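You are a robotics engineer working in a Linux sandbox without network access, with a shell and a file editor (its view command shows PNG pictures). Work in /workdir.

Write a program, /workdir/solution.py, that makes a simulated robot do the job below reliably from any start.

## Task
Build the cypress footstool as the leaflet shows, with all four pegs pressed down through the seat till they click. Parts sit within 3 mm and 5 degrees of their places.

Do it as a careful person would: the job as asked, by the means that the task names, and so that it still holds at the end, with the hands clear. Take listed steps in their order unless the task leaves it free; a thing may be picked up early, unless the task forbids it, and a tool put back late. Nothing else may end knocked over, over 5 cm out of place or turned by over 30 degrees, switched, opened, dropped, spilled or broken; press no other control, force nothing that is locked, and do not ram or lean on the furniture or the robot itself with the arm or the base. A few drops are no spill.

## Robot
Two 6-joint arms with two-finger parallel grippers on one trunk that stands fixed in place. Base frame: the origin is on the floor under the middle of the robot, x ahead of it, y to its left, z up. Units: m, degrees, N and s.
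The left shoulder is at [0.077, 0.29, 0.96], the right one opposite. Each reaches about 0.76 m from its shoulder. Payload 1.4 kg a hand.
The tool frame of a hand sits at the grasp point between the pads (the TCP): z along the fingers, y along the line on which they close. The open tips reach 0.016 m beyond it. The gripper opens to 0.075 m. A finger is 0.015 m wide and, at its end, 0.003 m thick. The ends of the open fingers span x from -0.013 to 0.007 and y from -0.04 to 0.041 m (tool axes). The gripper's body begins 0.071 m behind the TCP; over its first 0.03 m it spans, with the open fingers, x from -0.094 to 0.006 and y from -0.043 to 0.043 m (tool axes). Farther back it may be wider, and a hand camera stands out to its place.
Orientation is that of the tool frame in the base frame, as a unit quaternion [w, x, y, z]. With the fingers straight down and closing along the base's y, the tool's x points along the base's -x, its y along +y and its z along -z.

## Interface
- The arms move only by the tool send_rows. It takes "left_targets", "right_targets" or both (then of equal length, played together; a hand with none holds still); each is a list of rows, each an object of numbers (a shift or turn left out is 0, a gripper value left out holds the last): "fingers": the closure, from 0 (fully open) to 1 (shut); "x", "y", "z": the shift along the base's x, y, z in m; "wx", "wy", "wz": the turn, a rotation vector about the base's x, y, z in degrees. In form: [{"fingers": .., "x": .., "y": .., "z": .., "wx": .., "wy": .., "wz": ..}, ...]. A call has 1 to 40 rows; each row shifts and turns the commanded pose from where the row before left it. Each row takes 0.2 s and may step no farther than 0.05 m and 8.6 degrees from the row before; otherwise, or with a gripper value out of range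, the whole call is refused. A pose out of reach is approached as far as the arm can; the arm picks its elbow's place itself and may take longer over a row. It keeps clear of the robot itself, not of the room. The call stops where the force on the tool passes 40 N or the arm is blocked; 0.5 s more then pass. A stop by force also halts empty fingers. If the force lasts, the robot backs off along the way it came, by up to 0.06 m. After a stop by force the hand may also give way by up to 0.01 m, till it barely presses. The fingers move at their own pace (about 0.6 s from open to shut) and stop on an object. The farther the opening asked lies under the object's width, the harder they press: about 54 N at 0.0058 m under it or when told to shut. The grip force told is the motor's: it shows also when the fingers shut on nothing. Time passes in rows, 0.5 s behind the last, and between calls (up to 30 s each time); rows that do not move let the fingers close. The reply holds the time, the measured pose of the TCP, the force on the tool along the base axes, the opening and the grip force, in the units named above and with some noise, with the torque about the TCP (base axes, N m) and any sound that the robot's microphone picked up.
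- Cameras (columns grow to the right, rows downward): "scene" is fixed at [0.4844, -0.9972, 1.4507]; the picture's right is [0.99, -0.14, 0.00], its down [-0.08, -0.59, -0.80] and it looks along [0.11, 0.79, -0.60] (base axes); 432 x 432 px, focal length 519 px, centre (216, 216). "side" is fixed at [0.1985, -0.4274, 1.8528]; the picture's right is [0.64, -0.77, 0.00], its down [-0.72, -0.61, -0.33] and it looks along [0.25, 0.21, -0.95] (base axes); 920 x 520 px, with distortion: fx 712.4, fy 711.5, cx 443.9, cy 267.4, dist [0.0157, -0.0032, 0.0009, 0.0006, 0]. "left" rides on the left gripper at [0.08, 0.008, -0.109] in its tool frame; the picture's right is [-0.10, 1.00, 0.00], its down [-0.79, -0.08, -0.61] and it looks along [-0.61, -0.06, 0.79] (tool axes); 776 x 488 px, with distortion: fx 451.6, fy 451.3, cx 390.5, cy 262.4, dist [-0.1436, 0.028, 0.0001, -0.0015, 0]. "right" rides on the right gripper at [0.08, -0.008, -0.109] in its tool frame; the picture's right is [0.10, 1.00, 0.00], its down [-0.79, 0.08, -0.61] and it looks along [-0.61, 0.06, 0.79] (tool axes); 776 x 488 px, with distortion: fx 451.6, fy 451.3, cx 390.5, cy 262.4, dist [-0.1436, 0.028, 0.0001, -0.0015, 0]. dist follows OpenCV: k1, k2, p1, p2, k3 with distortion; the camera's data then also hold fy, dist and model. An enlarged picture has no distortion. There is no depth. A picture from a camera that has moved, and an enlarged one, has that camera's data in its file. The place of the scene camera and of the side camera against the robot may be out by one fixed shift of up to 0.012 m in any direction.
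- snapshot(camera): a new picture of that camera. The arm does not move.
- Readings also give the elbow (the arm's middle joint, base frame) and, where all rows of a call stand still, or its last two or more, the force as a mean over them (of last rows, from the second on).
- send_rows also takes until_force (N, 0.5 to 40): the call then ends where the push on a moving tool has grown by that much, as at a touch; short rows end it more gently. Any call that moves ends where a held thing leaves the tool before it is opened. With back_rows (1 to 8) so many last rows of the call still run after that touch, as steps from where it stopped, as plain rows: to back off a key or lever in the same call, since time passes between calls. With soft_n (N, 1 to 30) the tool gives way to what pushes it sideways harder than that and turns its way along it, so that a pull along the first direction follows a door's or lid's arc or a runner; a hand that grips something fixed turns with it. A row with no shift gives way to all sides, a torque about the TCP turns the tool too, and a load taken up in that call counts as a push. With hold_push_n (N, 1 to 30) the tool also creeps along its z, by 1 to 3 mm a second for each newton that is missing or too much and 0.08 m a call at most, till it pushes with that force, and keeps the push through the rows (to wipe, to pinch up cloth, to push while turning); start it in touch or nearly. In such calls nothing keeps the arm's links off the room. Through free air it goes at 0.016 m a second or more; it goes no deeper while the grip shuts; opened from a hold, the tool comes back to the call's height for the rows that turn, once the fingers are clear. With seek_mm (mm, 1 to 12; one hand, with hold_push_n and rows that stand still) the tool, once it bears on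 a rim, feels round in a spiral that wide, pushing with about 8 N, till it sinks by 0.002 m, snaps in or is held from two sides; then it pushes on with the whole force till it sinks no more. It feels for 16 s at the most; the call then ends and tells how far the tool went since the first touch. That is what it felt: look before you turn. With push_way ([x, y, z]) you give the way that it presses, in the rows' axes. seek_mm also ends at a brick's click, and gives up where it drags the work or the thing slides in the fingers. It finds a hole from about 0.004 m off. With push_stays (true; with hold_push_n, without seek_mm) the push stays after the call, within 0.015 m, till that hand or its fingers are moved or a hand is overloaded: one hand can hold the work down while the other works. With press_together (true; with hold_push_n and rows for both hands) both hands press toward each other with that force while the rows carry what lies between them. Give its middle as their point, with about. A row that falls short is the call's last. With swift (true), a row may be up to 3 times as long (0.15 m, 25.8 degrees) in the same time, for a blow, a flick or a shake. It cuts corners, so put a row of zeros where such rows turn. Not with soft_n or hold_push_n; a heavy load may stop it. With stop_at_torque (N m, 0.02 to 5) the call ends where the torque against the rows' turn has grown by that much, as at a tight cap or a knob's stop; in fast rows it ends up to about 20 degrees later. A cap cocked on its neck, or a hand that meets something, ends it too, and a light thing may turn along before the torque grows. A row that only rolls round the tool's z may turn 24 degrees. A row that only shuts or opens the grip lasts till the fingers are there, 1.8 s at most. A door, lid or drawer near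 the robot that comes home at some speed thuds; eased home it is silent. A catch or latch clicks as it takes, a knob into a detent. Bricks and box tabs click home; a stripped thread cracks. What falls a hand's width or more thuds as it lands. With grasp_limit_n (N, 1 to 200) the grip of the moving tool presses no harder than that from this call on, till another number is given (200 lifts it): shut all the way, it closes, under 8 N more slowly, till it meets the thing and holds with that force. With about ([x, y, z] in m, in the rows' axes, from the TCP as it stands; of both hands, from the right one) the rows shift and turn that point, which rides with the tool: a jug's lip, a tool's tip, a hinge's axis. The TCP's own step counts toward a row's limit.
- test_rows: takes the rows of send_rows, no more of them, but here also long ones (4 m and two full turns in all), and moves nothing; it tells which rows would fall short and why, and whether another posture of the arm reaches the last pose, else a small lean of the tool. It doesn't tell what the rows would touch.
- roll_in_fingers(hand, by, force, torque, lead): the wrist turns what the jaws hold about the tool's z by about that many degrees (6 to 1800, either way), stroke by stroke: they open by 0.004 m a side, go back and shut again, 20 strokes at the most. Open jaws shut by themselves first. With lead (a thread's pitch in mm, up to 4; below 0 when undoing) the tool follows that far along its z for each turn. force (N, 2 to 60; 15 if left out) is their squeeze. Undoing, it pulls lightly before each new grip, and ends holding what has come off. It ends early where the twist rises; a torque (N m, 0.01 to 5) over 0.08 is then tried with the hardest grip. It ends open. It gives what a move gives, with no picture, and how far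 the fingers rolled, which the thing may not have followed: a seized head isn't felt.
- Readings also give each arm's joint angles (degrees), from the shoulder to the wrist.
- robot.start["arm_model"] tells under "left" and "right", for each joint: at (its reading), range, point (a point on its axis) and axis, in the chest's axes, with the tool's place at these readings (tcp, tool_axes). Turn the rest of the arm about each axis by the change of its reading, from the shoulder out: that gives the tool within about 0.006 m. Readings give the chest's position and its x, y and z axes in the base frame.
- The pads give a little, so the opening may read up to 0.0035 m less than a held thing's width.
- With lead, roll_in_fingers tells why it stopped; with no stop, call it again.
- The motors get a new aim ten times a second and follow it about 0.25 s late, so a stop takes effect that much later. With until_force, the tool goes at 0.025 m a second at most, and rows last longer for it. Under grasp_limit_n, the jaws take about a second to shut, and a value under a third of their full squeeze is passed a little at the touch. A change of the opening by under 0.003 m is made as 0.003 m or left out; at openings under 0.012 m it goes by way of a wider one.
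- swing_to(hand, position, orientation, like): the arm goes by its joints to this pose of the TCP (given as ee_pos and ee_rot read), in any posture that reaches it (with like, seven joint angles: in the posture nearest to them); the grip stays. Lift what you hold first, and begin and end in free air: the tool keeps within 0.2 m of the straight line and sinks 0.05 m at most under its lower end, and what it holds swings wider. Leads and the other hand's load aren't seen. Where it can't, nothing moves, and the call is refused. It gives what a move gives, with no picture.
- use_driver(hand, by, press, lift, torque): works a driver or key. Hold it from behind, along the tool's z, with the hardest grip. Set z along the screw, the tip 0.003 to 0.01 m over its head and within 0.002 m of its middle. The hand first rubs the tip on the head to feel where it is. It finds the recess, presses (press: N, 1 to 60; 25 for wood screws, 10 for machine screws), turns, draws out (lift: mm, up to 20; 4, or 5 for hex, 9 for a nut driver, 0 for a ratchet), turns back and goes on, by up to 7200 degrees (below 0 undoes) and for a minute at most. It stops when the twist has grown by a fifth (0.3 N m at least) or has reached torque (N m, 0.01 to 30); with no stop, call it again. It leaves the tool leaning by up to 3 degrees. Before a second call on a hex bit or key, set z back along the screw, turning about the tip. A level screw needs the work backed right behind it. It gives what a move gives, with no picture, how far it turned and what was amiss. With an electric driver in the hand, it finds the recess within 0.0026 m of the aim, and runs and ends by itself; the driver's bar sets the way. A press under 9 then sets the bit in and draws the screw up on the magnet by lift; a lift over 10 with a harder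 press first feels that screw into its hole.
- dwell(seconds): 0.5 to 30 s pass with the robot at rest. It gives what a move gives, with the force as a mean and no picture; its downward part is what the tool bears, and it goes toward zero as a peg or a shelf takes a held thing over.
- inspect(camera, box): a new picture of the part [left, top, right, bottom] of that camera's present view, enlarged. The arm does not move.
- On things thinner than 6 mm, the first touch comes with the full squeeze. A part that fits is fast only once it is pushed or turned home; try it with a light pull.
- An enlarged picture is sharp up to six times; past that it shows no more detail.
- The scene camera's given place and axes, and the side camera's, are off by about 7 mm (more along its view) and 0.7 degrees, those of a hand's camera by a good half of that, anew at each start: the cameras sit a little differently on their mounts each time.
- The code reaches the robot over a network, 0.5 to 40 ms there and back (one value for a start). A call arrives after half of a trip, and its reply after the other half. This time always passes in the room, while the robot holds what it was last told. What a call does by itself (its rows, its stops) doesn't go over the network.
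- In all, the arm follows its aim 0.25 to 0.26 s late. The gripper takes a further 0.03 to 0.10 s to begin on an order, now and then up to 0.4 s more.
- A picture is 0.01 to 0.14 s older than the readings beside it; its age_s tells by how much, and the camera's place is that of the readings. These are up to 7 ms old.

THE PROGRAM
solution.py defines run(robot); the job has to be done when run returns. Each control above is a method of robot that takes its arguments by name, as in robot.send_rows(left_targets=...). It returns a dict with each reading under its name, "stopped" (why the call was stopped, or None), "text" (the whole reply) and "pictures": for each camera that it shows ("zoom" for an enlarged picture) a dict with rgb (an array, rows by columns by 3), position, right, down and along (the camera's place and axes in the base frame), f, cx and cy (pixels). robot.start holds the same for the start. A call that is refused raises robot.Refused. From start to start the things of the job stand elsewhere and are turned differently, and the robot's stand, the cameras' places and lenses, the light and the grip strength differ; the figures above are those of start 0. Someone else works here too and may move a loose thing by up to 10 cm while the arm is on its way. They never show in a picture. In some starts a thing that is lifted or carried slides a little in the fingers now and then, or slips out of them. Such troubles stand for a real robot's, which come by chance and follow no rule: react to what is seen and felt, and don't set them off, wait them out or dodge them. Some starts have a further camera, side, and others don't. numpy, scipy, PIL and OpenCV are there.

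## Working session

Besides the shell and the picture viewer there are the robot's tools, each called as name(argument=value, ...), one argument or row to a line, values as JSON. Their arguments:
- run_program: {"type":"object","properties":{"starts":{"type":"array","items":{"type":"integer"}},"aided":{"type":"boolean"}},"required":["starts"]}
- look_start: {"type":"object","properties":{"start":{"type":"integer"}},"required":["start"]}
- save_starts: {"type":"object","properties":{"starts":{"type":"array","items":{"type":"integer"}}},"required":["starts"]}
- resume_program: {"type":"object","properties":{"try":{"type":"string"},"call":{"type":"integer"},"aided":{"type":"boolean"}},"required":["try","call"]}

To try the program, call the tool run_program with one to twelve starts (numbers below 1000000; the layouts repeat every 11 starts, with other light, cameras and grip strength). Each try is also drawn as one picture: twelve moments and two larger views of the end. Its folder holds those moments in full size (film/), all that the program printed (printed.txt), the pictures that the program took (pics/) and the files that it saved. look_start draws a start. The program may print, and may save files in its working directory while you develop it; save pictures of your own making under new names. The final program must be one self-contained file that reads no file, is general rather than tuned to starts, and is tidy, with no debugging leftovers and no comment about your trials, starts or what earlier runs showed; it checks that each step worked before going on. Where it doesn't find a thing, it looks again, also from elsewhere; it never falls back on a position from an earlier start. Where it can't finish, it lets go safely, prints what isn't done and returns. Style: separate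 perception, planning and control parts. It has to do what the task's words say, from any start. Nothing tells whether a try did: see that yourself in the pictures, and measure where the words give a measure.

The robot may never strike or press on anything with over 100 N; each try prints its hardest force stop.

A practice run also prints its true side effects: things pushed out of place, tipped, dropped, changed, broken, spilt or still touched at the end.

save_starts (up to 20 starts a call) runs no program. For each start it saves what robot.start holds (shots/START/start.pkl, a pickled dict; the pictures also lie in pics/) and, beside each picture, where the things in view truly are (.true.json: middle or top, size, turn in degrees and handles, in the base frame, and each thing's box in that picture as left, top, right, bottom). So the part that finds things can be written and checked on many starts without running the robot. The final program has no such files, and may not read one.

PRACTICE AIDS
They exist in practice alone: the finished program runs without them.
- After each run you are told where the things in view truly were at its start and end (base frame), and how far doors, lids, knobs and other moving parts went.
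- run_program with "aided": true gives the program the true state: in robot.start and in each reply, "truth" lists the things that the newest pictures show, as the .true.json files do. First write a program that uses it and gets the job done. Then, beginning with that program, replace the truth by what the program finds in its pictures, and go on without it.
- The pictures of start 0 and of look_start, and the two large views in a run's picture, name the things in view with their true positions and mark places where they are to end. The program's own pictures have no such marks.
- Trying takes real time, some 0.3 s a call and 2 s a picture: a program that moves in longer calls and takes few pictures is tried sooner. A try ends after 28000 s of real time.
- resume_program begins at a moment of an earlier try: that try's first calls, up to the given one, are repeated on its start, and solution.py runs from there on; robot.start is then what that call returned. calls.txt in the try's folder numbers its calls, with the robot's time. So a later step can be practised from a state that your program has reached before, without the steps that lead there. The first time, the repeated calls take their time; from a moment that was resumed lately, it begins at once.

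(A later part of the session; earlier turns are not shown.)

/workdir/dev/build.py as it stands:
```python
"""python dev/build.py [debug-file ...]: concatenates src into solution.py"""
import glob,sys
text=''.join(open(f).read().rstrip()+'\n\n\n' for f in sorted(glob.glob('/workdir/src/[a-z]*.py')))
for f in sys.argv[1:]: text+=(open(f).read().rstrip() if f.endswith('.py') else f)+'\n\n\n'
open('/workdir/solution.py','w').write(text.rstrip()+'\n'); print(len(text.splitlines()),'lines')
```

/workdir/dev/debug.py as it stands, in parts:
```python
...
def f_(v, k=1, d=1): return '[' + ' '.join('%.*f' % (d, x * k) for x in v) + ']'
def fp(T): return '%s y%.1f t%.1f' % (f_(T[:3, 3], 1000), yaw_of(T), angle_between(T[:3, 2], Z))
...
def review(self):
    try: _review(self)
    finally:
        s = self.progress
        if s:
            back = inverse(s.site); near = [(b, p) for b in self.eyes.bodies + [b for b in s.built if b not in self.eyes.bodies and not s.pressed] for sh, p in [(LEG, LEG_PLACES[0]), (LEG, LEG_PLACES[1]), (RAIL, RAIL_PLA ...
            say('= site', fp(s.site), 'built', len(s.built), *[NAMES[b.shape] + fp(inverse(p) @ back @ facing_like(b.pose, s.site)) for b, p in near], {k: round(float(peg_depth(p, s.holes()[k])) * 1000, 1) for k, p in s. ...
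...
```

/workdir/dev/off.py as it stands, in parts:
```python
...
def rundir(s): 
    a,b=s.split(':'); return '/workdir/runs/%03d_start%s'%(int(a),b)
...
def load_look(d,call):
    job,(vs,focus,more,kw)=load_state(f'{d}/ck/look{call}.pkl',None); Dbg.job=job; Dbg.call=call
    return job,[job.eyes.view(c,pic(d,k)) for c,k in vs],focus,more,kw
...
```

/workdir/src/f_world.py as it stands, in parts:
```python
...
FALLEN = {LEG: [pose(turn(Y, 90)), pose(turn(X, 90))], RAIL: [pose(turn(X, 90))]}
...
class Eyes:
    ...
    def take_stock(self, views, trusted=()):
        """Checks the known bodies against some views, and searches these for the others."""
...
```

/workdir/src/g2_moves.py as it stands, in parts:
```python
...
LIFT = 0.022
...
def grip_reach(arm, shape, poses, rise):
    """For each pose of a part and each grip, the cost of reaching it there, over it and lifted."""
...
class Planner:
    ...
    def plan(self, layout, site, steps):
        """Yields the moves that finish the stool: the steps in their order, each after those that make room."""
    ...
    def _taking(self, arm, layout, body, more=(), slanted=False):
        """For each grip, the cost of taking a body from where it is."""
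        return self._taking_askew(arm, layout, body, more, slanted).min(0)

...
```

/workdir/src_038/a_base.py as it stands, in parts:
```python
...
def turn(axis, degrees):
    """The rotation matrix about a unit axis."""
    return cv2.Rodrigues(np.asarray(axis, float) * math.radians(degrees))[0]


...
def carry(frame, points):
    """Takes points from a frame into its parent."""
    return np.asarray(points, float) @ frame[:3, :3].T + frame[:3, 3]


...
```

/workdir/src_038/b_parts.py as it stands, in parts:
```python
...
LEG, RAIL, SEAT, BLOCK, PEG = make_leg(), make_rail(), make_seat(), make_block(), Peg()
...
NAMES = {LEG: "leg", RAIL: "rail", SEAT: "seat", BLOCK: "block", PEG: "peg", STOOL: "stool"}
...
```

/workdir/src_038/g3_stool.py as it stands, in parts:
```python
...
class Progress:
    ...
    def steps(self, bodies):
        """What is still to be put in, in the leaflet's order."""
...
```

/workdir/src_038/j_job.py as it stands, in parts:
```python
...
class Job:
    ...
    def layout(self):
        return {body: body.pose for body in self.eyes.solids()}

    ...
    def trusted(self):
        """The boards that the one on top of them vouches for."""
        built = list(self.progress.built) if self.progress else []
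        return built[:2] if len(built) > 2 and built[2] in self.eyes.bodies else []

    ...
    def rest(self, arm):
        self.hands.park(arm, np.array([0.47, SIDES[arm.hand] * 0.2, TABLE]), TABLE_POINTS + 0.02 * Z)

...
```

View /workdir/view/m1.png

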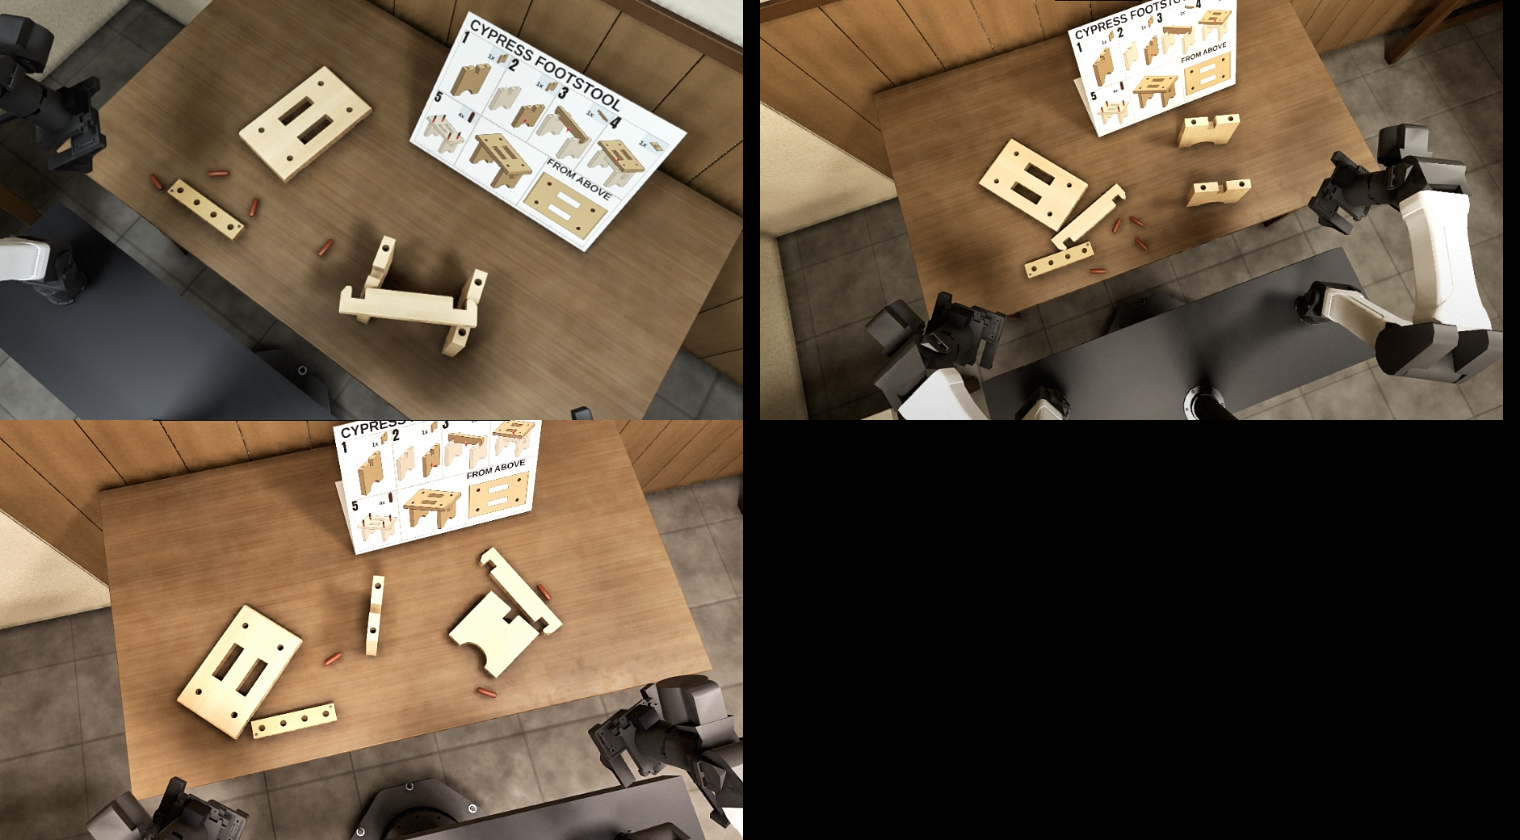

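```bash
cd /workdir && sed -n 1,246p src/g1_space.py; for s in 219 221 222; do W=150 dev/log.sh 039_start$s | grep -E "TROUBLE|look [0-9]+ i?clr" | sed -n 3,9p | cut -c1-120; ls runs/039_start$s/ck | grep move | tr '\n' ' '; done
```

```text
# ======================================================================================
# Planning, first part: room to move, ways through it, and grips.
# ======================================================================================

AMPLE = 0.03  # clearances are not told apart beyond this
RIGHTING = 4.0  # the cost of the grips that serve to stand a fallen board up
LEAST_ROOM, EASY_ROOM = 4.0, 16.0  # degrees to the end of a joint's range


def clearances(points, obstacles):
    """How far each point is from the nearest of some (shape, pose) pairs, up to twice what is ample."""
    columns = np.ascontiguousarray(points.reshape(-1, 3).T)
    squares = np.full(columns.shape[1], (2 * AMPLE) ** 2)
    if len(obstacles) and len(squares):
        corners = spread_over(np.array([where for _, where in obstacles]), np.array([shape.corners for shape, _ in obstacles]))
        lows, highs = corners.min(1) - 2 * AMPLE, corners.max(1) + 2 * AMPLE
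        for k in np.flatnonzero(((lows < columns.max(1)) & (highs > columns.min(1))).all(1)):
            shape, where = obstacles[k]
            near = np.flatnonzero(((columns > lows[k, :, None]) & (columns < highs[k, :, None])).all(0))
            local = where[:3, :3].T @ (columns[:, near] - where[:3, 3:])
            outside = np.maximum(np.maximum(shape.boxes[:, 0, :, None] - local, local - shape.boxes[:, 1, :, None]), 0)
            squares[near] = np.minimum(squares[near], (outside ** 2).sum(1).min(0))
    return np.sqrt(squares).reshape(points.shape[:-1])


def shadows(obstacles):
    """The same obstacles, let down to the table."""
    return [(shape, pose(where[:3, :3], (*where[:2, 3], TABLE))) for shape, where in obstacles]


@cache
def hand_skin(opening):
    """Points on a hand, in the tool frame, and the room that each needs."""
    groups = [(lump_points(finger_lumps(opening), 0.011), 0.003), (lump_points(palm_lumps(opening), 0.02), 0.007),
              (lump_points(CAMERA_LUMPS + MOTOR_LUMPS, 0.026), 0.008)]
    return np.vstack([points for points, _ in groups]), np.concatenate([np.full(len(points), room) for points, room in groups])


@cache
def outer_skin(shape):
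    return lump_points([box_lump(shape.low, shape.high)], 0.014)


HAND_CORNERS = np.array([(x, side * y, z) for x, y, z in ((0.108, 0.02, -0.107), (0.008, 0.04, -0.058), (-0.096, 0.04, -0.058))
                         for side in (-1, 1)])
ARM_SKINS = {link: lump_points([ARM_LUMPS[link]], 0.05) for link in (2, 3)}
HAND_BLOCK = Shape([[(-0.096, -0.06, -0.2), (0.01, 0.06, FINGER_REACH)], [(0.0, -0.02, -0.14), (0.108, 0.02, -0.107)]])
ARM_BLOCKS = {link: Shape([[corners[0, 0, 0], corners[1, 1, 1]]]) for link, corners in ARM_LUMPS.items()}


def arm_obstacles(arm, joints=None):
    links = arm.links(joints)
    return [(HAND_BLOCK, links[-1])] + [(block, links[link]) for link, block in ARM_BLOCKS.items()]


def link_clearances(links, obstacles):
    """The clearance of the forearm and the wrist, for each of some postures."""
    points = np.concatenate([spread_over(links[link], skin) for link, skin in ARM_SKINS.items()], -2)
    return clearances(points, obstacles).min(-1) - 0.01


def arm_clearance(arm, tools, opening, obstacles):
    """The least clearance of an arm with its tool at these poses. The fingers may touch the table."""
    skin, room = hand_skin(opening)
    points = spread_over(np.asarray(tools), skin)
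    above = np.where(room > 0.005, points[..., 2] - TABLE - room, np.where(points[..., 2] < TABLE - 0.001, -1, AMPLE))
    least = min(np.minimum(clearances(points, obstacles) - room, above).min(), AMPLE)
    return least if least < 0 else min(least, link_clearances(arm.links(arm.solve(tools)), obstacles).min())


def reach_costs(arm, tools):
    """Nothing for poses that the arm reaches with ease, infinite for those that it does not reach."""
    joints = arm.solve(tools)
    room = arm.room(joints)
    return np.where(room < LEAST_ROOM, np.inf, 0.5 * np.clip(1 - room / EASY_ROOM, 0, 1) + 0.3 * arm.failures_near(joints) ** 2)


class WayFinder:
    """Finds ways through the joints' space on which an arm keeps clear, and its load stays low over the bare table."""

    def __init__(self, arm, goal, obstacles, table, opening):
        self.arm, self.obstacles, self.table = arm, obstacles, table
        self.skin, self.room = hand_skin(round(opening, 3))
        self.probes = np.vstack([HAND_CORNERS, Z * FINGER_REACH])
        if arm.load is not None:
            load = carry(arm.in_hand, outer_skin(arm.load.shape))
            self.probes = np.vstack([self.probes, load[-8:], load[:-8:len(load) // 10]])
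            self.skin, self.room = np.vstack([self.skin, load]), np.r_[self.room, np.full(len(load), 0.002)]
        self.ends = np.array([arm.joints, goal])
        self.end_tools = arm.links(self.ends)[-1]
        self.end_gaps = self._clearance(self.ends)

    def search(self):
        """The corners of the way, as joint readings; None if there is none."""
        if self.arm.load is None and self._passable(*self.ends, 0.025):
            return self.ends[1:]
        corners = self._corners()
        for wanted, cramped in ((0.025, False), (0.014, False), (0.006, False), (0.006, True)):
            stops = np.vstack([self.ends, corners[self._is_clear(corners, wanted)][:90]])
            if cramped:
                stops = np.vstack([stops[:60], *(self._exits(end, wanted) for end in self.ends)])
            costs, passed = self._costs(stops), set()
            for _ in range(700):
                lengths, before = dijkstra(costs, indices=1, return_predecessors=True)
                if np.isinf(lengths[0]):
                    break
                way = [0]
                while way[-1] != 1:
                    way.append(before[way[-1]])
                for first, second in zip(way, way[1:]):
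                    if (first, second) not in passed and not self._passable(stops[first], stops[second], wanted):
                        costs[first, second] = costs[second, first] = np.inf
                        break
                    passed.add((first, second))
                else:
                    return stops[way[1:]]
        return None

    def _corners(self):
        """Joint readings over both ends, and in pairs, one low and one high, scattered between them."""
        chance, count = np.random.default_rng(len(self.arm.failures)), 200
        over = [raised(tool, height) for height in (0.015, 0.035, 0.07, 0.12, 0.17) for tool in self.end_tools]
        shares = chance.uniform(-0.1, 1.1, (count, 1))
        joints = self.ends[0] + (shares + chance.uniform(-0.3, 0.8, (count, 1))).clip(0, 1) * (self.ends[1] - self.ends[0])
        if self.arm.load is None or self.arm.load.shape is PEG:
            joints[:, 3:] += chance.normal(size=(count, 3)) * [12, 5, 15] * chance.uniform(-1, 1.5, (count, 1)).clip(0)
        tools = np.repeat(self.arm.links(joints)[-1][:, None], 2, 1)
        first, last = self.end_tools[:, :3, 3]
        places = (first + shares * (last - first))[:, :2] + chance.normal(size=(count, 2)) * chance.uniform(0.01, 0.12, (count, 1))
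        low, high = sorted((first[2], last[2]))
        tools[:, :, :2, 3] = places[:, None]
        tools[:, :, 2, 3] = [low, high] + chance.uniform(size=(count, 2)) ** 2 * [0.08, max(0.95 - high, 0) + 0.1]
        if self.arm.load is not None:
            tools = tools[np.argsort(self._harm(tools).sum(1) * chance.uniform(size=count))]
        tools = tools.reshape(-1, 4, 4)
        return self.arm.solve(np.vstack([over, tools[np.abs(tools[:, 1, 3]) < 0.58]]))

    def _exits(self, end, wanted):
        """The freest joint readings that lie a short, clear stretch from one end: for a hand that is under something."""
        joints = end + np.random.default_rng(0).normal(size=(200, 6)) * [6, 8, 10, 10, 10, 12]
        joints = joints[self._is_clear(joints, wanted)]
        exits = (near for near in joints[np.argsort(-self._clearance(joints))] if self._passable(end, near, wanted))
        return np.reshape(list(itertools.islice(exits, 15)), (-1, 6))

    def _costs(self, stops):
        """What each straight stretch costs: its length, weighed by the harm that a slip would do on it and by its risk of being blocked."""
        first, second = np.triu_indices(len(stops), 1)
        shares = np.array([0.1, 0.3, 0.5, 0.7, 0.9])[:, None, None]
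        tools = self.arm.links(stops[first] + shares * (stops[second] - stops[first]))[-1]
        probes = spread_over(tools, self.probes)
        weights = 1 + 30 * (np.minimum(clearances(probes, self.obstacles), probes[..., 2] - TABLE) < 0.012).any((0, 2))
        if self.arm.load is not None:
            weights = weights * self._harm(tools).mean(0)
        costs = np.zeros((len(stops), len(stops)))
        costs[first, second] = weights * np.linalg.norm((stops[first] - stops[second]) * [1, 1, 1, 0.6, 0.6, 0.4], axis=1) + 6
        return costs + costs.T

    def _harm(self, tools):
        """How bad it would be if the load fell from these poses: it scatters with height, and may hit parts or leave the table."""
        shape, poses = self.arm.load.shape, tools @ self.arm.in_hand
        corners = spread_over(poses, shape.corners)
        height = (corners[..., 2].min(-1) - TABLE).clip(0)
        lost = self.table.brink(corners[..., 0].min(-1), height) * (1 - 0.65 * poses[..., 2, 2] ** 8)
        points = np.concatenate([corners[..., ::3, :], corners.mean(-2, keepdims=True)], -2)
        points[..., 2] = TABLE + 0.01
        below = [(other, where) for other, where in self.obstacles if (other is STOOL if shape is PEG else isinstance(other, Board))]
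        over = clearances(points, shadows(below)).min(-1) < 0.005
        harm = 100 * lost * (1 - 0.6 * over) if shape is PEG else 60 * lost + 3 * over
        return harm + (height / 0.05).clip(0.5) + 8 * ~self.table.holds(corners, -0.01)

    def _clearance(self, joints):
        links = self.arm.links(joints)
        points = spread_over(links[-1], self.skin)
        gaps = (np.minimum(clearances(points, self.obstacles), points[..., 2] - TABLE) - self.room).min(-1)
        return np.minimum(gaps, link_clearances(links, self.obstacles))

    def _is_clear(self, joints, wanted):
        """Near the ends, no more clearance is asked for than these have."""
        clear = self.arm.room(joints) >= min(1.0, *self.arm.room(self.ends) - 1)
        if clear.any():
            places = self.arm.links(joints[clear])[-1][:, None, :3, 3]
            allowed = (self.end_gaps - 0.002 + 6 * wanted * np.linalg.norm(places - self.end_tools[:, :3, 3], axis=2)).min(1)
            clear[clear] = self._clearance(joints[clear]) >= np.minimum(allowed, wanted)
        return clear

    def _passable(self, first, second, wanted):
        joints = np.linspace(first, second, int(np.abs(second - first).max() / 2) + 3)
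        return all(self._is_clear(joints[2::5], wanted)) and all(self._is_clear(joints, wanted))


def camera_aimed(place, target, above_axis=8.0):
    """The tool pose at a place from which its camera has a target a little above the picture's middle."""
    facing = heading(np.subtract(target, place))
    tool = pose(pointing(facing), place)
    for _ in range(3):
        tool = pose(pointing(facing, angle_between(target - carry(tool, HAND_CAMERA), -Z) + above_axis - CAMERA_LEAN), place)
    return tool


def arm_points(arm, joints):
    """The middle of the forearm, the wrist and the TCP."""
    links = arm.links(joints)
    return np.stack([links[2] @ shift(0.12), links[3], links[-1]], -3)[..., :3, 3]


def choose_lookout(arm, target, sight_lines, busy=()):
    """Joint readings at which an idle arm looks at a target, and leaves these lines of sight and these places free."""
    side = SIDES[arm.hand]
    places = [(x, side * y, z) for x, y in ((0.23, 0.3), (0.25, 0.38), (0.27, 0.47), (0.21, 0.46), (0.18, 0.51)) for z in (1.0, 1.06, 1.12)]
    aimed = [camera_aimed(place, target) for place in places]
    tools = aimed + [pose(turn(Z, side * 20) @ tool[:3, :3], tool[:3, 3]) for tool in aimed] + [pose(pointing(0), place) for place in places]
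    lines = np.array([np.linspace(*line, 40) for line in sight_lines])
    options = []
    for joints, askance in zip(arm.solve(tools), np.repeat((0.0, 0.1, 0.6), len(places))):
        if arm.room(joints) >= LEAST_ROOM:
            blocked = (clearances(lines, arm_obstacles(arm, joints)).min(1) < 0.015).mean()
            gaps = np.linalg.norm(arm_points(arm, joints)[:, None] - np.reshape(busy, (-1, 3)), axis=2).min(1, initial=1.0)
            options.append((blocked + 6 * (0.3 - gaps).clip(0).sum() + askance + np.abs(joints - arm.joints).sum() / 1500, joints))
    return min(options, key=lambda option: option[0])[1]


def choose_viewpoint(arm, target, obstacles, low=False):
    """Joint readings at which a hand's camera looks closely at a spot on the table; None if there are none."""
    outward = heading(target - [SWING_AXIS[0], SIDES[arm.hand] * SWING_AXIS[1], 0])
    stands = itertools.product((0.06, 0.09), (0.14, 0.18)) if low else itertools.product((0.2, 0.24, 0.16), (0.06, 0.12, 0.18))
    for (height, away), aside in itertools.product(stands, (0, 25, -25, 50, -50, 75, -75)):
        tool = camera_aimed(target + Z * height - away * turn(Z, outward + aside)[:, 0], target)
        if arm.room(arm.solve(tool)) >= LEAST_ROOM and arm_clearance(arm, [tool], FULL_OPENING, obstacles) > 0.02:
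            return arm.solve(tool)
    return None


def choose_retreat(arm, obstacles):
    """The pose to which a hand can go straight that leaves the table the farthest below it."""
    tool, options = arm.tool.pose, []
    inward = unit(np.array([SWING_AXIS[0], SIDES[arm.hand] * SWING_AXIS[1], tool[2, 3]]) - tool[:3, 3])
    least = min(arm_clearance(arm, [tool], round(arm.opening, 3), obstacles), 0.008) - 0.002
    least_room = np.clip(arm.room(arm.joints) - 1, 0, LEAST_ROOM)
    for way, length in itertools.product((Z, Z + 0.5 * inward, Z - tool[:3, 2], Z - 0.5 * inward), (0.16, 0.12, 0.08, 0.04)):
        tools = np.array([shift(*way / way[2] * length * share) @ tool for share in np.linspace(0.1, 1, 10)])
        if tools[-1, 2, 3] < 1.0 and arm.room(arm.solve(tools)).min() > least_room:
            if arm_clearance(arm, tools, round(arm.opening, 3), obstacles) >= least:
                options.append((length - 0.01 * norm(way[:2]), tools[-1]))
    return max(options, key=lambda option: option[0], default=(0, tool))[1]


 look 6 iclr 0.8s  tool
!! TROUBLE at 45 the leg is not where it was expected < transfer fit_in look
 look 50 iclr 3.1s S 0.92/408 L 0.89/184 B 0.95/238 R 0.95/194 P 1.00/45 P 0.99/48 P 1.00/23 P 0.98/28 tool l[0.2 0.1 0.
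!! TROUBLE at 105 the rail slipped out of the fingers < transfer fit_in staged
 look 112 iclr 2.4s S 0.93/454 L 0.87/254 L 0.62/198 B 0.95/238 P 1.00/45 P 0.98/48 P 1.00/23 P 0.96/28 tool l[-0.2 -0.8
 look 112 iclr 1.5s S 0.94/450 L 0.96/226 L 0.88/135 B 0.95/239 P 1.00/45 P 0.98/48 P 1.00/23 P 0.96/28 R 0.87/170 tool
!! TROUBLE at 112 no hand can bring the rail to its place < next_move plan
move0.pkl move105.pkl move112.pkl move116.pkl move28.pkl move45.pkl move90.pkl  look 6 iclr 0.9s  tool
!! TROUBLE at 82 the rail slipped out of the fingers < transfer put_down staged
 look 89 iclr 1.6s S 0.90/318 L 0.94/216 L 0.94/182 B 0.94/245 P 0.97/48 P 0.85/49 P 1.00/12 P 1.00/19 tool l[0.6 -2.4 0
 look 89 iclr 1.1s S 0.90/317 L 0.94/216 L 0.94/182 B 0.94/244 P 0.95/49 P 0.85/49 P 1.00/12 P 1.00/19 R 0.96/141 tool
!! TROUBLE at 89 no hand can bring the rail to its place < next_move plan
 look 93 iclr 1.2s S 0.90/319 L 0.94/216 L 0.94/181 B 0.94/244 P 0.97/49 P 0.85/49 P 1.00/12 P 1.00/18 R 0.97/141 tool
!! TROUBLE at 93 there is no place to build that the arms can serve < review review choose_site
move0.pkl move27.pkl move64.pkl move82.pkl move89.pkl move93.pkl  look 6 iclr 0.6s  tool
!! TROUBLE at 62 the leg slipped out of the fingers < transfer put_down staged
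 look 69 iclr 3.4s S 0.99/466 L 0.96/229 B 0.97/267 R 0.28/170 P 0.98/57 P 0.00/39 P 0.97/34 P 0.89/40 tool l[-1.0 -0.1 
 look 69 iclr 1.0s S 0.99/466 L 0.96/229 B 0.96/267 P 0.97/57 P 0.97/34 P 0.89/41 L 0.98/203 R 0.93/168 tool
 look 69 iclr 1.1s S 0.99/466 L 0.96/229 B 0.97/267 P 0.97/57 P 0.94/34 P 0.89/41 L 0.98/203 R 0.93/168 tool
!! TROUBLE at 69 there is no place to build that the arms can serve < review review choose_site
 look 73 iclr 1.7s S 0.99/462 L 0.96/229 B 0.97/267 P 0.95/56 P 0.95/34 P 0.90/41 L 0.98/201 R 0.93/169 tool r[-0.4 -0.1
move0.pkl move25.pkl move45.pkl move62.pkl move69.pkl move73.pkl 
```

```bash
cd /workdir && sed -n 255,330p src/g1_space.py; cd dev; cat > t17.py <<'E'
"""Why no plan: python t17.py RUN:START LOOKCALL"""
from off import *
d=rundir(sys.argv[1])
job,views,focus,more,kw=load_look(d,int(sys.argv[2])); e=job.eyes; e.take_stock(views,job.trusted())
pl=job.planner=Planner(job.arms,e.table); L=job.layout()
if __name__=='__main__':
  for b in e.bodies:
    if b.shape in (RAIL,LEG):
        print(NAMES[b.shape],fp(b.pose),f_(b.middle,1000,0),b.floor)
        for a in job.arms:
            r=grip_reach(a,b.shape,[L[b]],LIFT)[0]; t=pl._taking(a,L,b)
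            print('   ',a.hand,'reach',np.flatnonzero(np.isfinite(r)).tolist(),'take',np.flatnonzero(np.isfinite(t)).tolist())
E
export OMP_NUM_THREADS=1; python t17.py 39:219 112; python t17.py 39:221 89; python t17.py 39:222 69
```

```text
def choose_vantage(arm, body, grip, obstacles):
    """A pose from which to see a peg from above before taking it at a slant; None if the grip needs none or has none."""
    hover = grip.hover(body.pose)
    if body.shape is PEG and hover[2, 0] < -0.4:
        for degrees, height in itertools.product((30, 20, 10), (0.03, 0.015, 0.05)):
            tool = shift(*body.middle + Z * height) @ pose(turn(hover[:3, 1], degrees)) @ shift(*-body.middle) @ hover
            if arm.room(arm.solve(tool)) >= LEAST_ROOM and arm_clearance(arm, [tool], grip.opening, obstacles) > 0.012:
                return tool
    return None


@dataclass
class Grip:
    tool: np.ndarray  # in the part's frame
    width: float
    opening: float
    back_off: float  # along the fingers, till they are well clear of the part
    cost: float

    def hover(self, where):
        return where @ self.tool @ shift(z=-self.back_off)


def pinches(shape, tip, up, closing, width, opening, depth, leans, cost=0.0):
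    """Grips from above with the fingers' lowest corner at tip, this deep under the part's top, camera on either side."""
    grips = []
    for side, lean in itertools.product((1, -1), leans):
        rotation = np.c_[np.cross(side * closing, -up), side * closing, -up] @ turn(Y, -lean)
        place = tip + up * 0.007 * abs(math.sin(math.radians(lean))) - rotation[:, 2] * FINGER_REACH
        awkward = max(lean - 15, -lean, 0) / 70
        grip = Grip(pose(rotation, place), width, opening, (depth + 0.022) / math.cos(math.radians(lean)), cost + awkward)
        skin, room = hand_skin(opening)
        if (clearances(carry(grip.tool, skin), [(shape, np.eye(4))]) >= room).all():
            grips.append(grip)
    return grips


def make_grips():
    leans = (-12, 0, 12, 22, 32, 40)
    leg = pinches(LEG, Z * (LEG_HIGH - 0.046), Z, X, LEG_THICK, 0.055, 0.046, leans)
    for y in (-0.04, 0.04):
        leg += pinches(LEG, Y * y + Z * (LEG_HIGH - 0.034), Z, X, LEG_THICK, 0.055, 0.034, leans, 0.35)
    for side in (-1, 1):
        horn, width = Y * side * (LEG_WIDE + LEG_NOTCH) / 4 + Z * LEG_HIGH, (LEG_WIDE - LEG_NOTCH) / 2
        for up in (X, -X):
            leg += pinches(LEG, horn - Z * 0.012 - up * 0.008, up, Y, width, 0.07, 0.019, (0, 15, 28), RIGHTING)
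            slanted = pinches(LEG, horn - Z * 0.02 - up * 0.008, up, Y, width, 0.07, 0.019, (45,), RIGHTING)
            leg += [grip for grip in slanted if grip.tool[2, 2] < 0]
    leg += [grip for up in (Y, -Y) for grip in pinches(LEG, up * 0.02 + Z * 0.08, up, X, LEG_THICK, 0.055, 0.05, (0, 45), RIGHTING)]
    rail = [grip for up in (Y, -Y) for grip in pinches(RAIL, Z * RAIL_HIGH / 2 - up * 0.007, up, Z, RAIL_HIGH, 0.062, 0.016,
                                                       (0, 15, 28, 45), RIGHTING)]
    for x in (0, -0.025, 0.025, -0.05, 0.05):
        rail += pinches(RAIL, X * x + Z * (RAIL_HIGH - 0.026), Z, Y, RAIL_THICK, 0.05, 0.026, leans, 6 * abs(x))
    seat = []
    for x in (0, -0.012, 0.012, -0.024, 0.024):
        seat += pinches(SEAT, X * x + Z * 0.004, Z, Y, 2 * SLOT_INNER, 0.055, 0.018, leans, 10 * abs(x))
    bottom = X * (PEG_THICK / 2 - 0.0003)
    peg = []
    for opening, cost in ((0.032, 0.0), (0.022, 0.2)):
        peg += pinches(PEG, bottom, -X, Y, PEG_THICK, opening, PEG_THICK, (0, 15, 28), cost)
        for end in (-1, 1):
            slanted = pinches(PEG, bottom + Z * end * 0.008, -X, Y, PEG_THICK, opening, PEG_THICK, (45,), cost - 0.4)
            peg += [grip for grip in slanted if grip.tool[2, 2] * end < 0]
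    peg += pinches(PEG, bottom, -X, Z, PEG_LONG, 0.058, PEG_THICK, (0, 15, 28, 38), 0.4)
    stool = [replace(grip, tool=SEAT_PLACE @ grip.tool) for grip in seat[:len(seat) // 5]]
    return {LEG: leg, RAIL: rail, SEAT: seat, PEG: peg, STOOL: stool}


GRIPS = make_grips()
leg [441.8 -282.5 740.0] y105.1 t0.0 [442 -282 806] 0.74
    left reach [] take []
    right reach [1, 2, 3, 4, 5, 13, 14, 15, 16, 17, 24, 25, 26, 27, 28, 29, 41, 53] take [13, 14, 15]
leg [397.6 -118.4 740.0] y105.1 t0.0 [398 -118 806] 0.74
    left reach [5, 29] take []
    right reach [1, 2, 3, 4, 5, 13, 14, 15, 16, 17, 24, 25, 26, 27, 28, 29, 47, 59] take [1, 13, 14, 15, 16, 17]
rail [397.5 -186.0 881.2] y-59.9 t90.8 [378 -197 881] None
    left reach [7] take [7]
    right reach [0, 1, 2, 4, 5, 6, 7] take [0, 1, 2, 4, 5, 6, 7]
leg [398.5 -229.0 740.0] y165.2 t0.0 [399 -229 806] 0.74
    left reach [] take []
    right reach [0, 1, 2, 3, 4, 5, 6, 7, 12, 13, 14, 15, 16, 17, 18, 24, 25, 26, 27, 28, 29, 30, 31, 32, 63] take [0, 1, 2, 3, 4, 5, 6, 7, 12, 13, 14, 15, 16, 17, 18, 24, 25, 26, 27, 28, 29, 30, 31, 32, 63]
leg [563.1 -272.8 740.0] y165.3 t0.0 [563 -273 806] 0.74
    left reach [] take []
    right reach [2, 3, 4, 5, 6, 7, 15, 16, 17, 18, 19, 26, 27, 28, 29, 30, 31, 63] take [2, 3, 4, 5, 6, 7, 15, 16, 17, 18, 19, 26, 27, 28, 29, 30, 31, 63]
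rail [440.8 82.6 749.0] y111.9 t90.0 [461 91 749] 0.74
    left reach [0, 1, 2, 3] take [0, 1, 2]
    right reach [6, 7] take [6, 7]
leg [589.2 25.6 740.0] y70.9 t0.0 [589 26 806] 0.74
    left reach [4, 5, 17, 27, 28, 29] take [4, 5, 17, 27, 28, 29]
    right reach [] take []
leg [472.9 -162.8 750.7] y-58.1 t82.3 [508 -218 760] None
    left reach [] take []
    right reach [42, 43, 44, 55, 56] take [42, 43, 44, 55, 56]
rail [581.9 -283.9 749.0] y24.9 t90.0 [591 -304 749] 0.74
    left reach [] take []
    right reach [6, 7] take [6]
```

```bash
cd /workdir; sed -n 1,75p src/b_parts.py | grep -n "RAIL\|LEG_" ; grep -n "RAIL = " -B3 -A8 src/b_parts.py; grep -h "rail middle" runs/*/*.txt 2>/dev/null | head -2; sed -n 1,155p src/h_control.py
```

```text
8:LEG_THICK, LEG_WIDE, LEG_HIGH = 0.022, 0.135, 0.132
9:LEG_NOTCH, LEG_NOTCH_DEEP, LEG_BEVEL = 0.0192, 0.0295, 0.002
11:RAIL_LONG, RAIL_THICK, RAIL_HIGH = 0.228, 0.018, 0.0445
12:RAIL_NOTCH, RAIL_NOTCH_DEEP, RAIL_BEVEL, RAIL_CLIP = 0.0235, 0.0205, 0.002, (0.008, 0.012)
16:LEG_SPAN, HOLE_SPAN, LEG_HOLE, SEAT_HOLE = 0.17, 0.092, 0.013, 0.0135
# ======================================================================================
# Control, first part: moving an arm.
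# ======================================================================================

ROWS_PER_CALL = 40
PUSH_STEP, BLOCKED, HARDEST_PUSH = 5.0, 20.0, 34.0  # N
HELD_UP = 0.0045  # a tool that stays this far above where it is sent rests on something


class Mishap(Exception):
    """A step did not go as planned; the job looks round and plans again."""


class Astray(Mishap):
    """A body is not where it was thought to be."""

    def __init__(self, body, how):
        super().__init__(f"the {NAMES[body.shape]} {how}")
        self.body = body


class Dropped(Astray):
    def __init__(self, body):
        super().__init__(body, "slipped out of the fingers")


def eased(poses, longest, widest):
    """Poses along a finely given path, one a row, setting off and arriving gently."""
    efforts = [max(step / longest, spin / widest) for step, spin in itertools.starmap(distance, zip(poses, poses[1:]))]
    done = np.r_[0, np.cumsum(efforts)]
    speeds = np.ones(math.ceil(done[-1] + 1.8))
    speeds[[1, -2]] = 0.75
    speeds[[0, -1]] = 0.35
    places = np.interp(np.cumsum(speeds) / speeds.sum() * done[-1], done, np.arange(len(poses)))
    return [between(poses[k], poses[k + 1], place - k) for place, k in zip(places, np.minimum(places.astype(int), len(poses) - 2))]


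def slowed(hand, readings):
    """All but the first of some tool poses, with more between them near a straight elbow, where the hand strays if it is hurried."""
    bends = np.radians(solve_joints(hand, np.array(readings))[:, 2]) + math.atan2(*FOREARM)
    counts = np.nan_to_num(np.abs(np.diff(1 / np.sin(bends.clip(0.25, np.pi / 2)))) / 0.1).astype(int) + 1
    return [between(first, second, (k + 1) / count) for first, second, count in zip(readings, readings[1:], counts) for k in range(count)]


class Mover:
    """Turns true poses of a tool into rows, and keeps the arm's readings up to date."""

    def __init__(self, robot):
        self.robot = robot

    def send(self, arm, readings, opening=None, origin=None, **options):
        """Plays tool poses, given as they will be read; origin is the last one played, if the tool was held off it."""
        origin = arm.reading if origin is None else origin
        readings = slowed(arm.hand, [origin, *readings])
        rows = [dict(zip(("x", "y", "z", "wx", "wy", "wz"), np.concatenate(difference(*pair)).tolist()))
                for pair in zip([origin, *readings], readings)]
        if opening is not None:
            rows[0]["fingers"] = float(np.clip(1 - opening / FULL_OPENING, 0, 1))
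        for first in range(0, len(rows), ROWS_PER_CALL):
            try:
                reply = self.robot.send_rows(**{arm.hand + "_targets": rows[first:first + ROWS_PER_CALL]}, **options)
            except self.robot.Refused as refusal:
                raise Mishap(f"a move was refused: {refusal}") from refusal
            arm.read(reply)
            if reply["stopped"]:
                break
        if arm.load is not None and ("left the tool" in (reply["stopped"] or "") or arm.opening < arm.grip.width - 0.007):
            body, arm.load = arm.load, None
            raise Dropped(body)
        if "out of reach" in reply["text"] and distance(arm.reading, readings[-1])[0] > 0.004:
            arm.failures.append(solve_joints(arm.hand, readings[-1]))
            raise Mishap(f"the {arm.hand} arm fell short of its aim")
        return reply

    def set_opening(self, arm, opening, **options):
        return self.send(arm, [arm.reading], opening, **options)

    def follow(self, arm, corners, opening=None):
        """Goes through these joint readings in free air."""
        pace = (0.045, 8.0) if arm.load is None else (0.022, 6.5)
        readings = [reading for pair in zip([arm.joints, *corners], corners) for reading in eased(tool_pose(arm.hand, np.linspace(*pair, 25)), *pace)]
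        reply = self.send(arm, readings, opening)
        if reply["stopped"] or distance(arm.reading, readings[-1])[0] > 0.02:
            raise Mishap(f"the {arm.hand} arm did not arrive: {reply['stopped']}")

    def reading_for(self, arm, tool):
        joints = arm.solve(tool)
        if joint_room(joints) < -5:
            arm.failures.append(arm.joints)
            raise Mishap(f"the {arm.hand} arm cannot reach its aim")
        return tool_pose(arm.hand, joints)

    def slide(self, arm, tools, step=0.015, **options):
        """Goes straight to a true pose, or through several; gives the reply."""
        stops, readings = [self.reading_for(arm, tool) for tool in np.reshape(tools, (-1, 4, 4))], []
        for start, goal in zip([arm.reading, *stops], stops):
            length, angle = distance(start, goal)
            count = math.ceil(max(length / step, angle / 5, 1))
            readings += [between(start, goal, (k + 1) / count) for k in range(count)]
        return self.send(arm, readings, **options)

    def settle(self, arm, tool, within, points=np.zeros((1, 3)), tries=4):
        """Goes straight through free air, and corrects till some points of the tool are read this near to their aims.

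        Gives False, and takes its push back, if the tool comes to rest on something.
        """
        lag = 0.0
        for k in range(tries):
            aim = between(arm.tool.pose, tool, 0.6 if k else 1.0)
            wary = {"until_force": BLOCKED} if arm.tool.pose[2, 3] - tool[2, 3] > 0.015 else {}
            reply = self.slide(arm, aim, **wary)
            if reply["stopped"]:
                raise Mishap(f"the {arm.hand} arm was stopped: {reply['stopped']}")
            lag += arm.tool.pose[2, 3] - aim[2, 3]
            if lag > HELD_UP:
                self.slide(arm, raised(arm.tool.pose, lag))
                return False
            if miss(arm.tool.pose, tool, points) < within:
                break
        return True

    def push_down(self, arm, tip, deepest):
        """Pushes straight down with a point of the tool, a little harder each time, till it clicks or goes no further.

        The soft joints would let the tip skid, so they are sent further by as much as they give. Tells whether it clicked.
        """
        start, sent, idle_force = arm.tool.pose, arm.reading, arm.force[2]
        force, clicked = 0.0, False

        def loaded(force):
            joints = arm.solve(raised(start, arm.tool.pose[2, 3] - start[2, 3]))
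            return tool_pose(arm.hand, joints + joint_give(arm.hand, joints, tip, -force * Z))

        def bear(force):
            wanted = loaded(force)
            rows = math.ceil(distance(sent, wanted)[0] / 0.004) + 1
            return wanted, self.send(arm, [between(sent, wanted, (k + 1) / rows) for k in range(rows)] + [wanted] * 2, origin=sent)

        skid = norm((carry(loaded(PUSH_STEP), tip) - carry(loaded(0.0), tip))[:2])
        step = PUSH_STEP * np.clip(0.002 / max(skid, 1e-6), 0.5, 1)
        for _ in range(40):
            force = min(force, max(arm.force[2] - idle_force, 0) + 0.4 * step) + step
            sent, reply = bear(force)
            home, clicked = clicked, clicked or any(sound in str(reply.get("heard")) for sound in ("click", "snap"))
            strayed = norm((carry(arm.tool.pose, tip) - carry(start, tip))[:2]) > 0.005
            if reply["stopped"]:
                return clicked
            if home or strayed or max(force, arm.force[2]) > HARDEST_PUSH or arm.tool.pose[2, 3] < start[2, 3] - deepest:
                break
        bear(0.0)
        return clicked

    def lower(self, arm, depth, force, step=0.001):
        """Goes straight down till it meets this force; gives the reply."""
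        return self.slide(arm, raised(arm.tool.pose, -depth), step, until_force=force)
```

```bash
cd /workdir && dev/ed <<'E'
sub('g2','''            if fallen:
                rests += [rotation for rest in FALLEN[shape] for rotation in (rest[:3, :3], rest[:3, :3].T)]
''','''            rests += [turn(axis, degrees) for axis in (X, Y) for degrees in (90, -90)] * fallen
''')
E
python dev/build.py dev/debug.py LAST_TROUBLE=14 LAST_CALL=1200 >/dev/null; cd dev; cat > t18.py <<'E'
"""Plan after a look: python t18.py RUN:START LOOKCALL"""
from t17 import *
from plan1 import describe
t=time.time()
try:
    job.review(); pr=job.progress; steps=pr.steps(e.bodies); L=job.layout()
    for m in pl.plan(L,pr.site,steps):
        print('  ',m.arm.hand,NAMES[m.body.shape],type(m).__name__,fp(m.goal),f_(carry(m.goal,m.body.shape.middle),1000,0),'place' if getattr(m,'place',None) is not None else '','%.1f'%m.cost,'%.0fs'%(time.time()-t),flush=True)
except NoPlan as x: print('NOPLAN',x,'%.0fs'%(time.time()-t))
E
export OMP_NUM_THREADS=1; (python t18.py 39:219 112; python t18.py 39:221 89) > /tmp/a.txt 2>&1 & python t18.py 39:222 69; wait; cat /tmp/a.txt
```

```text
   left seat Move [505.0 450.0 740.0] y180.0 t0.0 [505 450 751]  1.2 78s
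   left peg Move [530.0 -60.0 746.0] y140.0 t90.0 [530 -60 746]  1.5 79s
   left leg Move [540.0 115.0 740.0] y90.0 t0.0 [540 115 806] place 1.2 79s
   right peg Move [430.0 30.0 746.0] y0.0 t90.0 [430 30 746]  1.3 81s
   right leg Move [441.5 -155.0 751.0] y100.0 t90.0 [430 -90 751]  3.2 81s
   left leg Move [405.0 -135.0 740.0] y20.0 t0.0 [405 -135 806]  3.5 81s
   left leg Move [540.0 285.0 740.0] y90.0 t0.0 [540 285 806] place 1.1 81s
   right rail Move [368.9 -154.3 854.0] y60.0 t90.0 [380 -135 854]  3.6 81s
   left rail Move [540.0 200.0 822.0] y-90.0 t0.0 [540 200 844] place 1.6 81s
   left seat Move [540.0 200.0 868.0] y-90.0 t0.0 [540 200 879] place 1.3 82s
   left peg Move [586.0 285.0 899.0] y-60.0 t180.0 [586 285 899] place 1.5 82s
   left peg Move [494.0 285.0 899.0] y-75.0 t0.0 [494 285 899] place 1.4 82s
   right peg Move [555.0 -150.0 746.0] y-20.0 t90.0 [555 -150 746]  1.3 82s
   left peg Move [586.0 115.0 899.0] y45.0 t180.0 [586 115 899] place 1.6 82s
   right peg Move [530.0 -180.0 746.0] y140.0 t90.0 [530 -180 746]  1.2 83s
   left peg Move [494.0 115.0 899.0] y45.0 t0.0 [494 115 899] place 1.4 83s
   right rail Move [376.1 68.1 854.0] y80.0 t90.0 [380 90 854]  3.7 6s
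   left rail Move [419.7 -200.4 822.0] y-74.9 t0.0 [420 -200 844] place 1.7 6s
   left seat Move [419.7 -200.4 868.0] y105.1 t0.0 [420 -200 879] place 1.5 6s
   right peg Move [486.2 -270.5 899.0] y75.1 t0.0 [486 -271 899] place 1.4 7s
   left peg Move [353.1 -130.3 899.0] y-119.9 t0.0 [353 -130 899] place 1.6 7s
   right peg Move [397.4 -294.5 899.0] y75.1 t0.0 [397 -294 899] place 1.7 7s
   left peg Move [430.0 270.0 746.0] y60.0 t90.0 [430 270 746]  1.2 10s
   right peg Move [442.0 -106.4 899.0] y-44.9 t180.0 [442 -106 899] place 1.4 10s
   right rail Move [366.1 -379.3 854.0] y120.0 t90.0 [355 -360 854]  3.8 4s
   right rail Move [480.8 -250.9 822.0] y-14.9 t0.0 [481 -251 844] place 1.6 4s
   left seat Move [580.0 90.0 740.0] y20.0 t0.0 [580 90 751]  1.3 5s
   right seat Move [480.8 -250.9 868.0] y-14.9 t0.0 [481 -251 879] place 1.4 5s
   right peg Move [551.2 -317.1 899.0] y60.1 t180.0 [551 -317 899] place 1.3 6s
   right peg Move [574.8 -228.2 899.0] y-59.9 t0.0 [575 -228 899] place 1.4 6s
   right peg Move [386.8 -273.6 899.0] y60.1 t0.0 [387 -274 899] place 1.7 6s
   right peg Move [410.4 -184.6 899.0] y-44.9 t0.0 [410 -185 899] place 1.8 6s
```

```bash
cd /workdir && cat dev/res_auto.py; grep -n "RESUME" -A8 dev/debug.py | head -50; sed -n '81,84p' runs/039_start221/calls.txt
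```

```text
# picks the checkpoint by the robot's clock at the resumed moment
_run2 = run
def run(robot):
    global RESUME
    RESUME = min(CHOICES, key=lambda pair: abs(pair[0] - robot.start["clock"]))[1]
    _run2(robot)
140:        if 'RESUME' in globals():
141:            Dbg.call = int(RESUME.rstrip('.pkl').split('move')[-1]); job, _ = load_state(RESUME, spy); Dbg.job = job
142-            globals().get('resumed', lambda job: None)(job); Job.__new__ = lambda cls, robot: job; Job.__init__ = lambda *a: None; _run(spy)
143-        elif 'START_FILE' in globals():
144-            now = spy.start; spy.start = pickle.load(open(START_FILE, 'rb')); job = Job(spy); Dbg.call = FIRST_CALL
145-            for arm in job.arms: arm.read(now)
146-            globals().get('resumed', lambda job: None)(job); Job.__new__ = lambda cls, robot: job; Job.__init__ = lambda *a: None; _run(spy)
147-        else: _run(spy)
148-    except SystemExit: pass
149-    except Exception:
81 134.2 s send_rows
82 134.9 s send_rows
83 138.3 s send_rows
84 139.9 s send_rows
```

```bash
cd /workdir && python dev/build.py dev/debug.py dev/scen.py LAST_TROUBLE=14 LAST_CALL=1200 SCEN_TAG=4 "SCEN=['x/x']" "RESUME='/workdir/runs/039_start221/ck/move82.pkl'"
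```

```text
3392 lines
```

resume_program(
  try="039_start221",
  call=82,
)

```text
start 221: the program ran to its end; ended at 367 s after 160 calls; force stops 0; side effects: none; picture: runs/040_start221/film.png
truly, at the start (base frame, m): footstool leg middle [0.555, 0.005, 0.806], turned -65.0 degrees; footstool leg middle [0.406, -0.234, 0.806], turned -65.0 degrees; footstool rail middle [0.429, -0.13, 0.762], turned -15.0 degrees; footstool seat middle [0.592, 0.203, 0.751], turned -142.0 degrees; cherry peg middle [0.315, 0.118, 0.746], turned -3.0 degrees; cherry peg middle [0.403, -0.021, 0.746], turned -53.0 degrees; cherry peg middle [0.343, -0.011, 0.746], turned 114.0 degrees; cherry peg middle [0.411, 0.032, 0.746], turned 50.0 degrees
truly, at the end (base frame, m): footstool leg middle [0.554, -0.271, 0.806], turned -15.0 degrees; footstool leg middle [0.39, -0.228, 0.806], turned -15.0 degrees; footstool rail middle [0.472, -0.25, 0.845], turned 165.0 degrees; footstool seat middle [0.472, -0.25, 0.879], turned 165.0 degrees; cherry peg middle [0.315, 0.118, 0.746], turned -3.0 degrees; cherry peg middle [0.543, -0.315, 0.887], turned -126.0 degrees; cherry peg middle [0.343, -0.011, 0.746], turned 114.0 degrees; cherry peg middle [0.411, 0.032, 0.746], turned 50.0 degrees; cypress footstool leaflet middle [0.77, -0.213, 0.873], turned -87.0 degrees
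calls 242 clock 366.6
```

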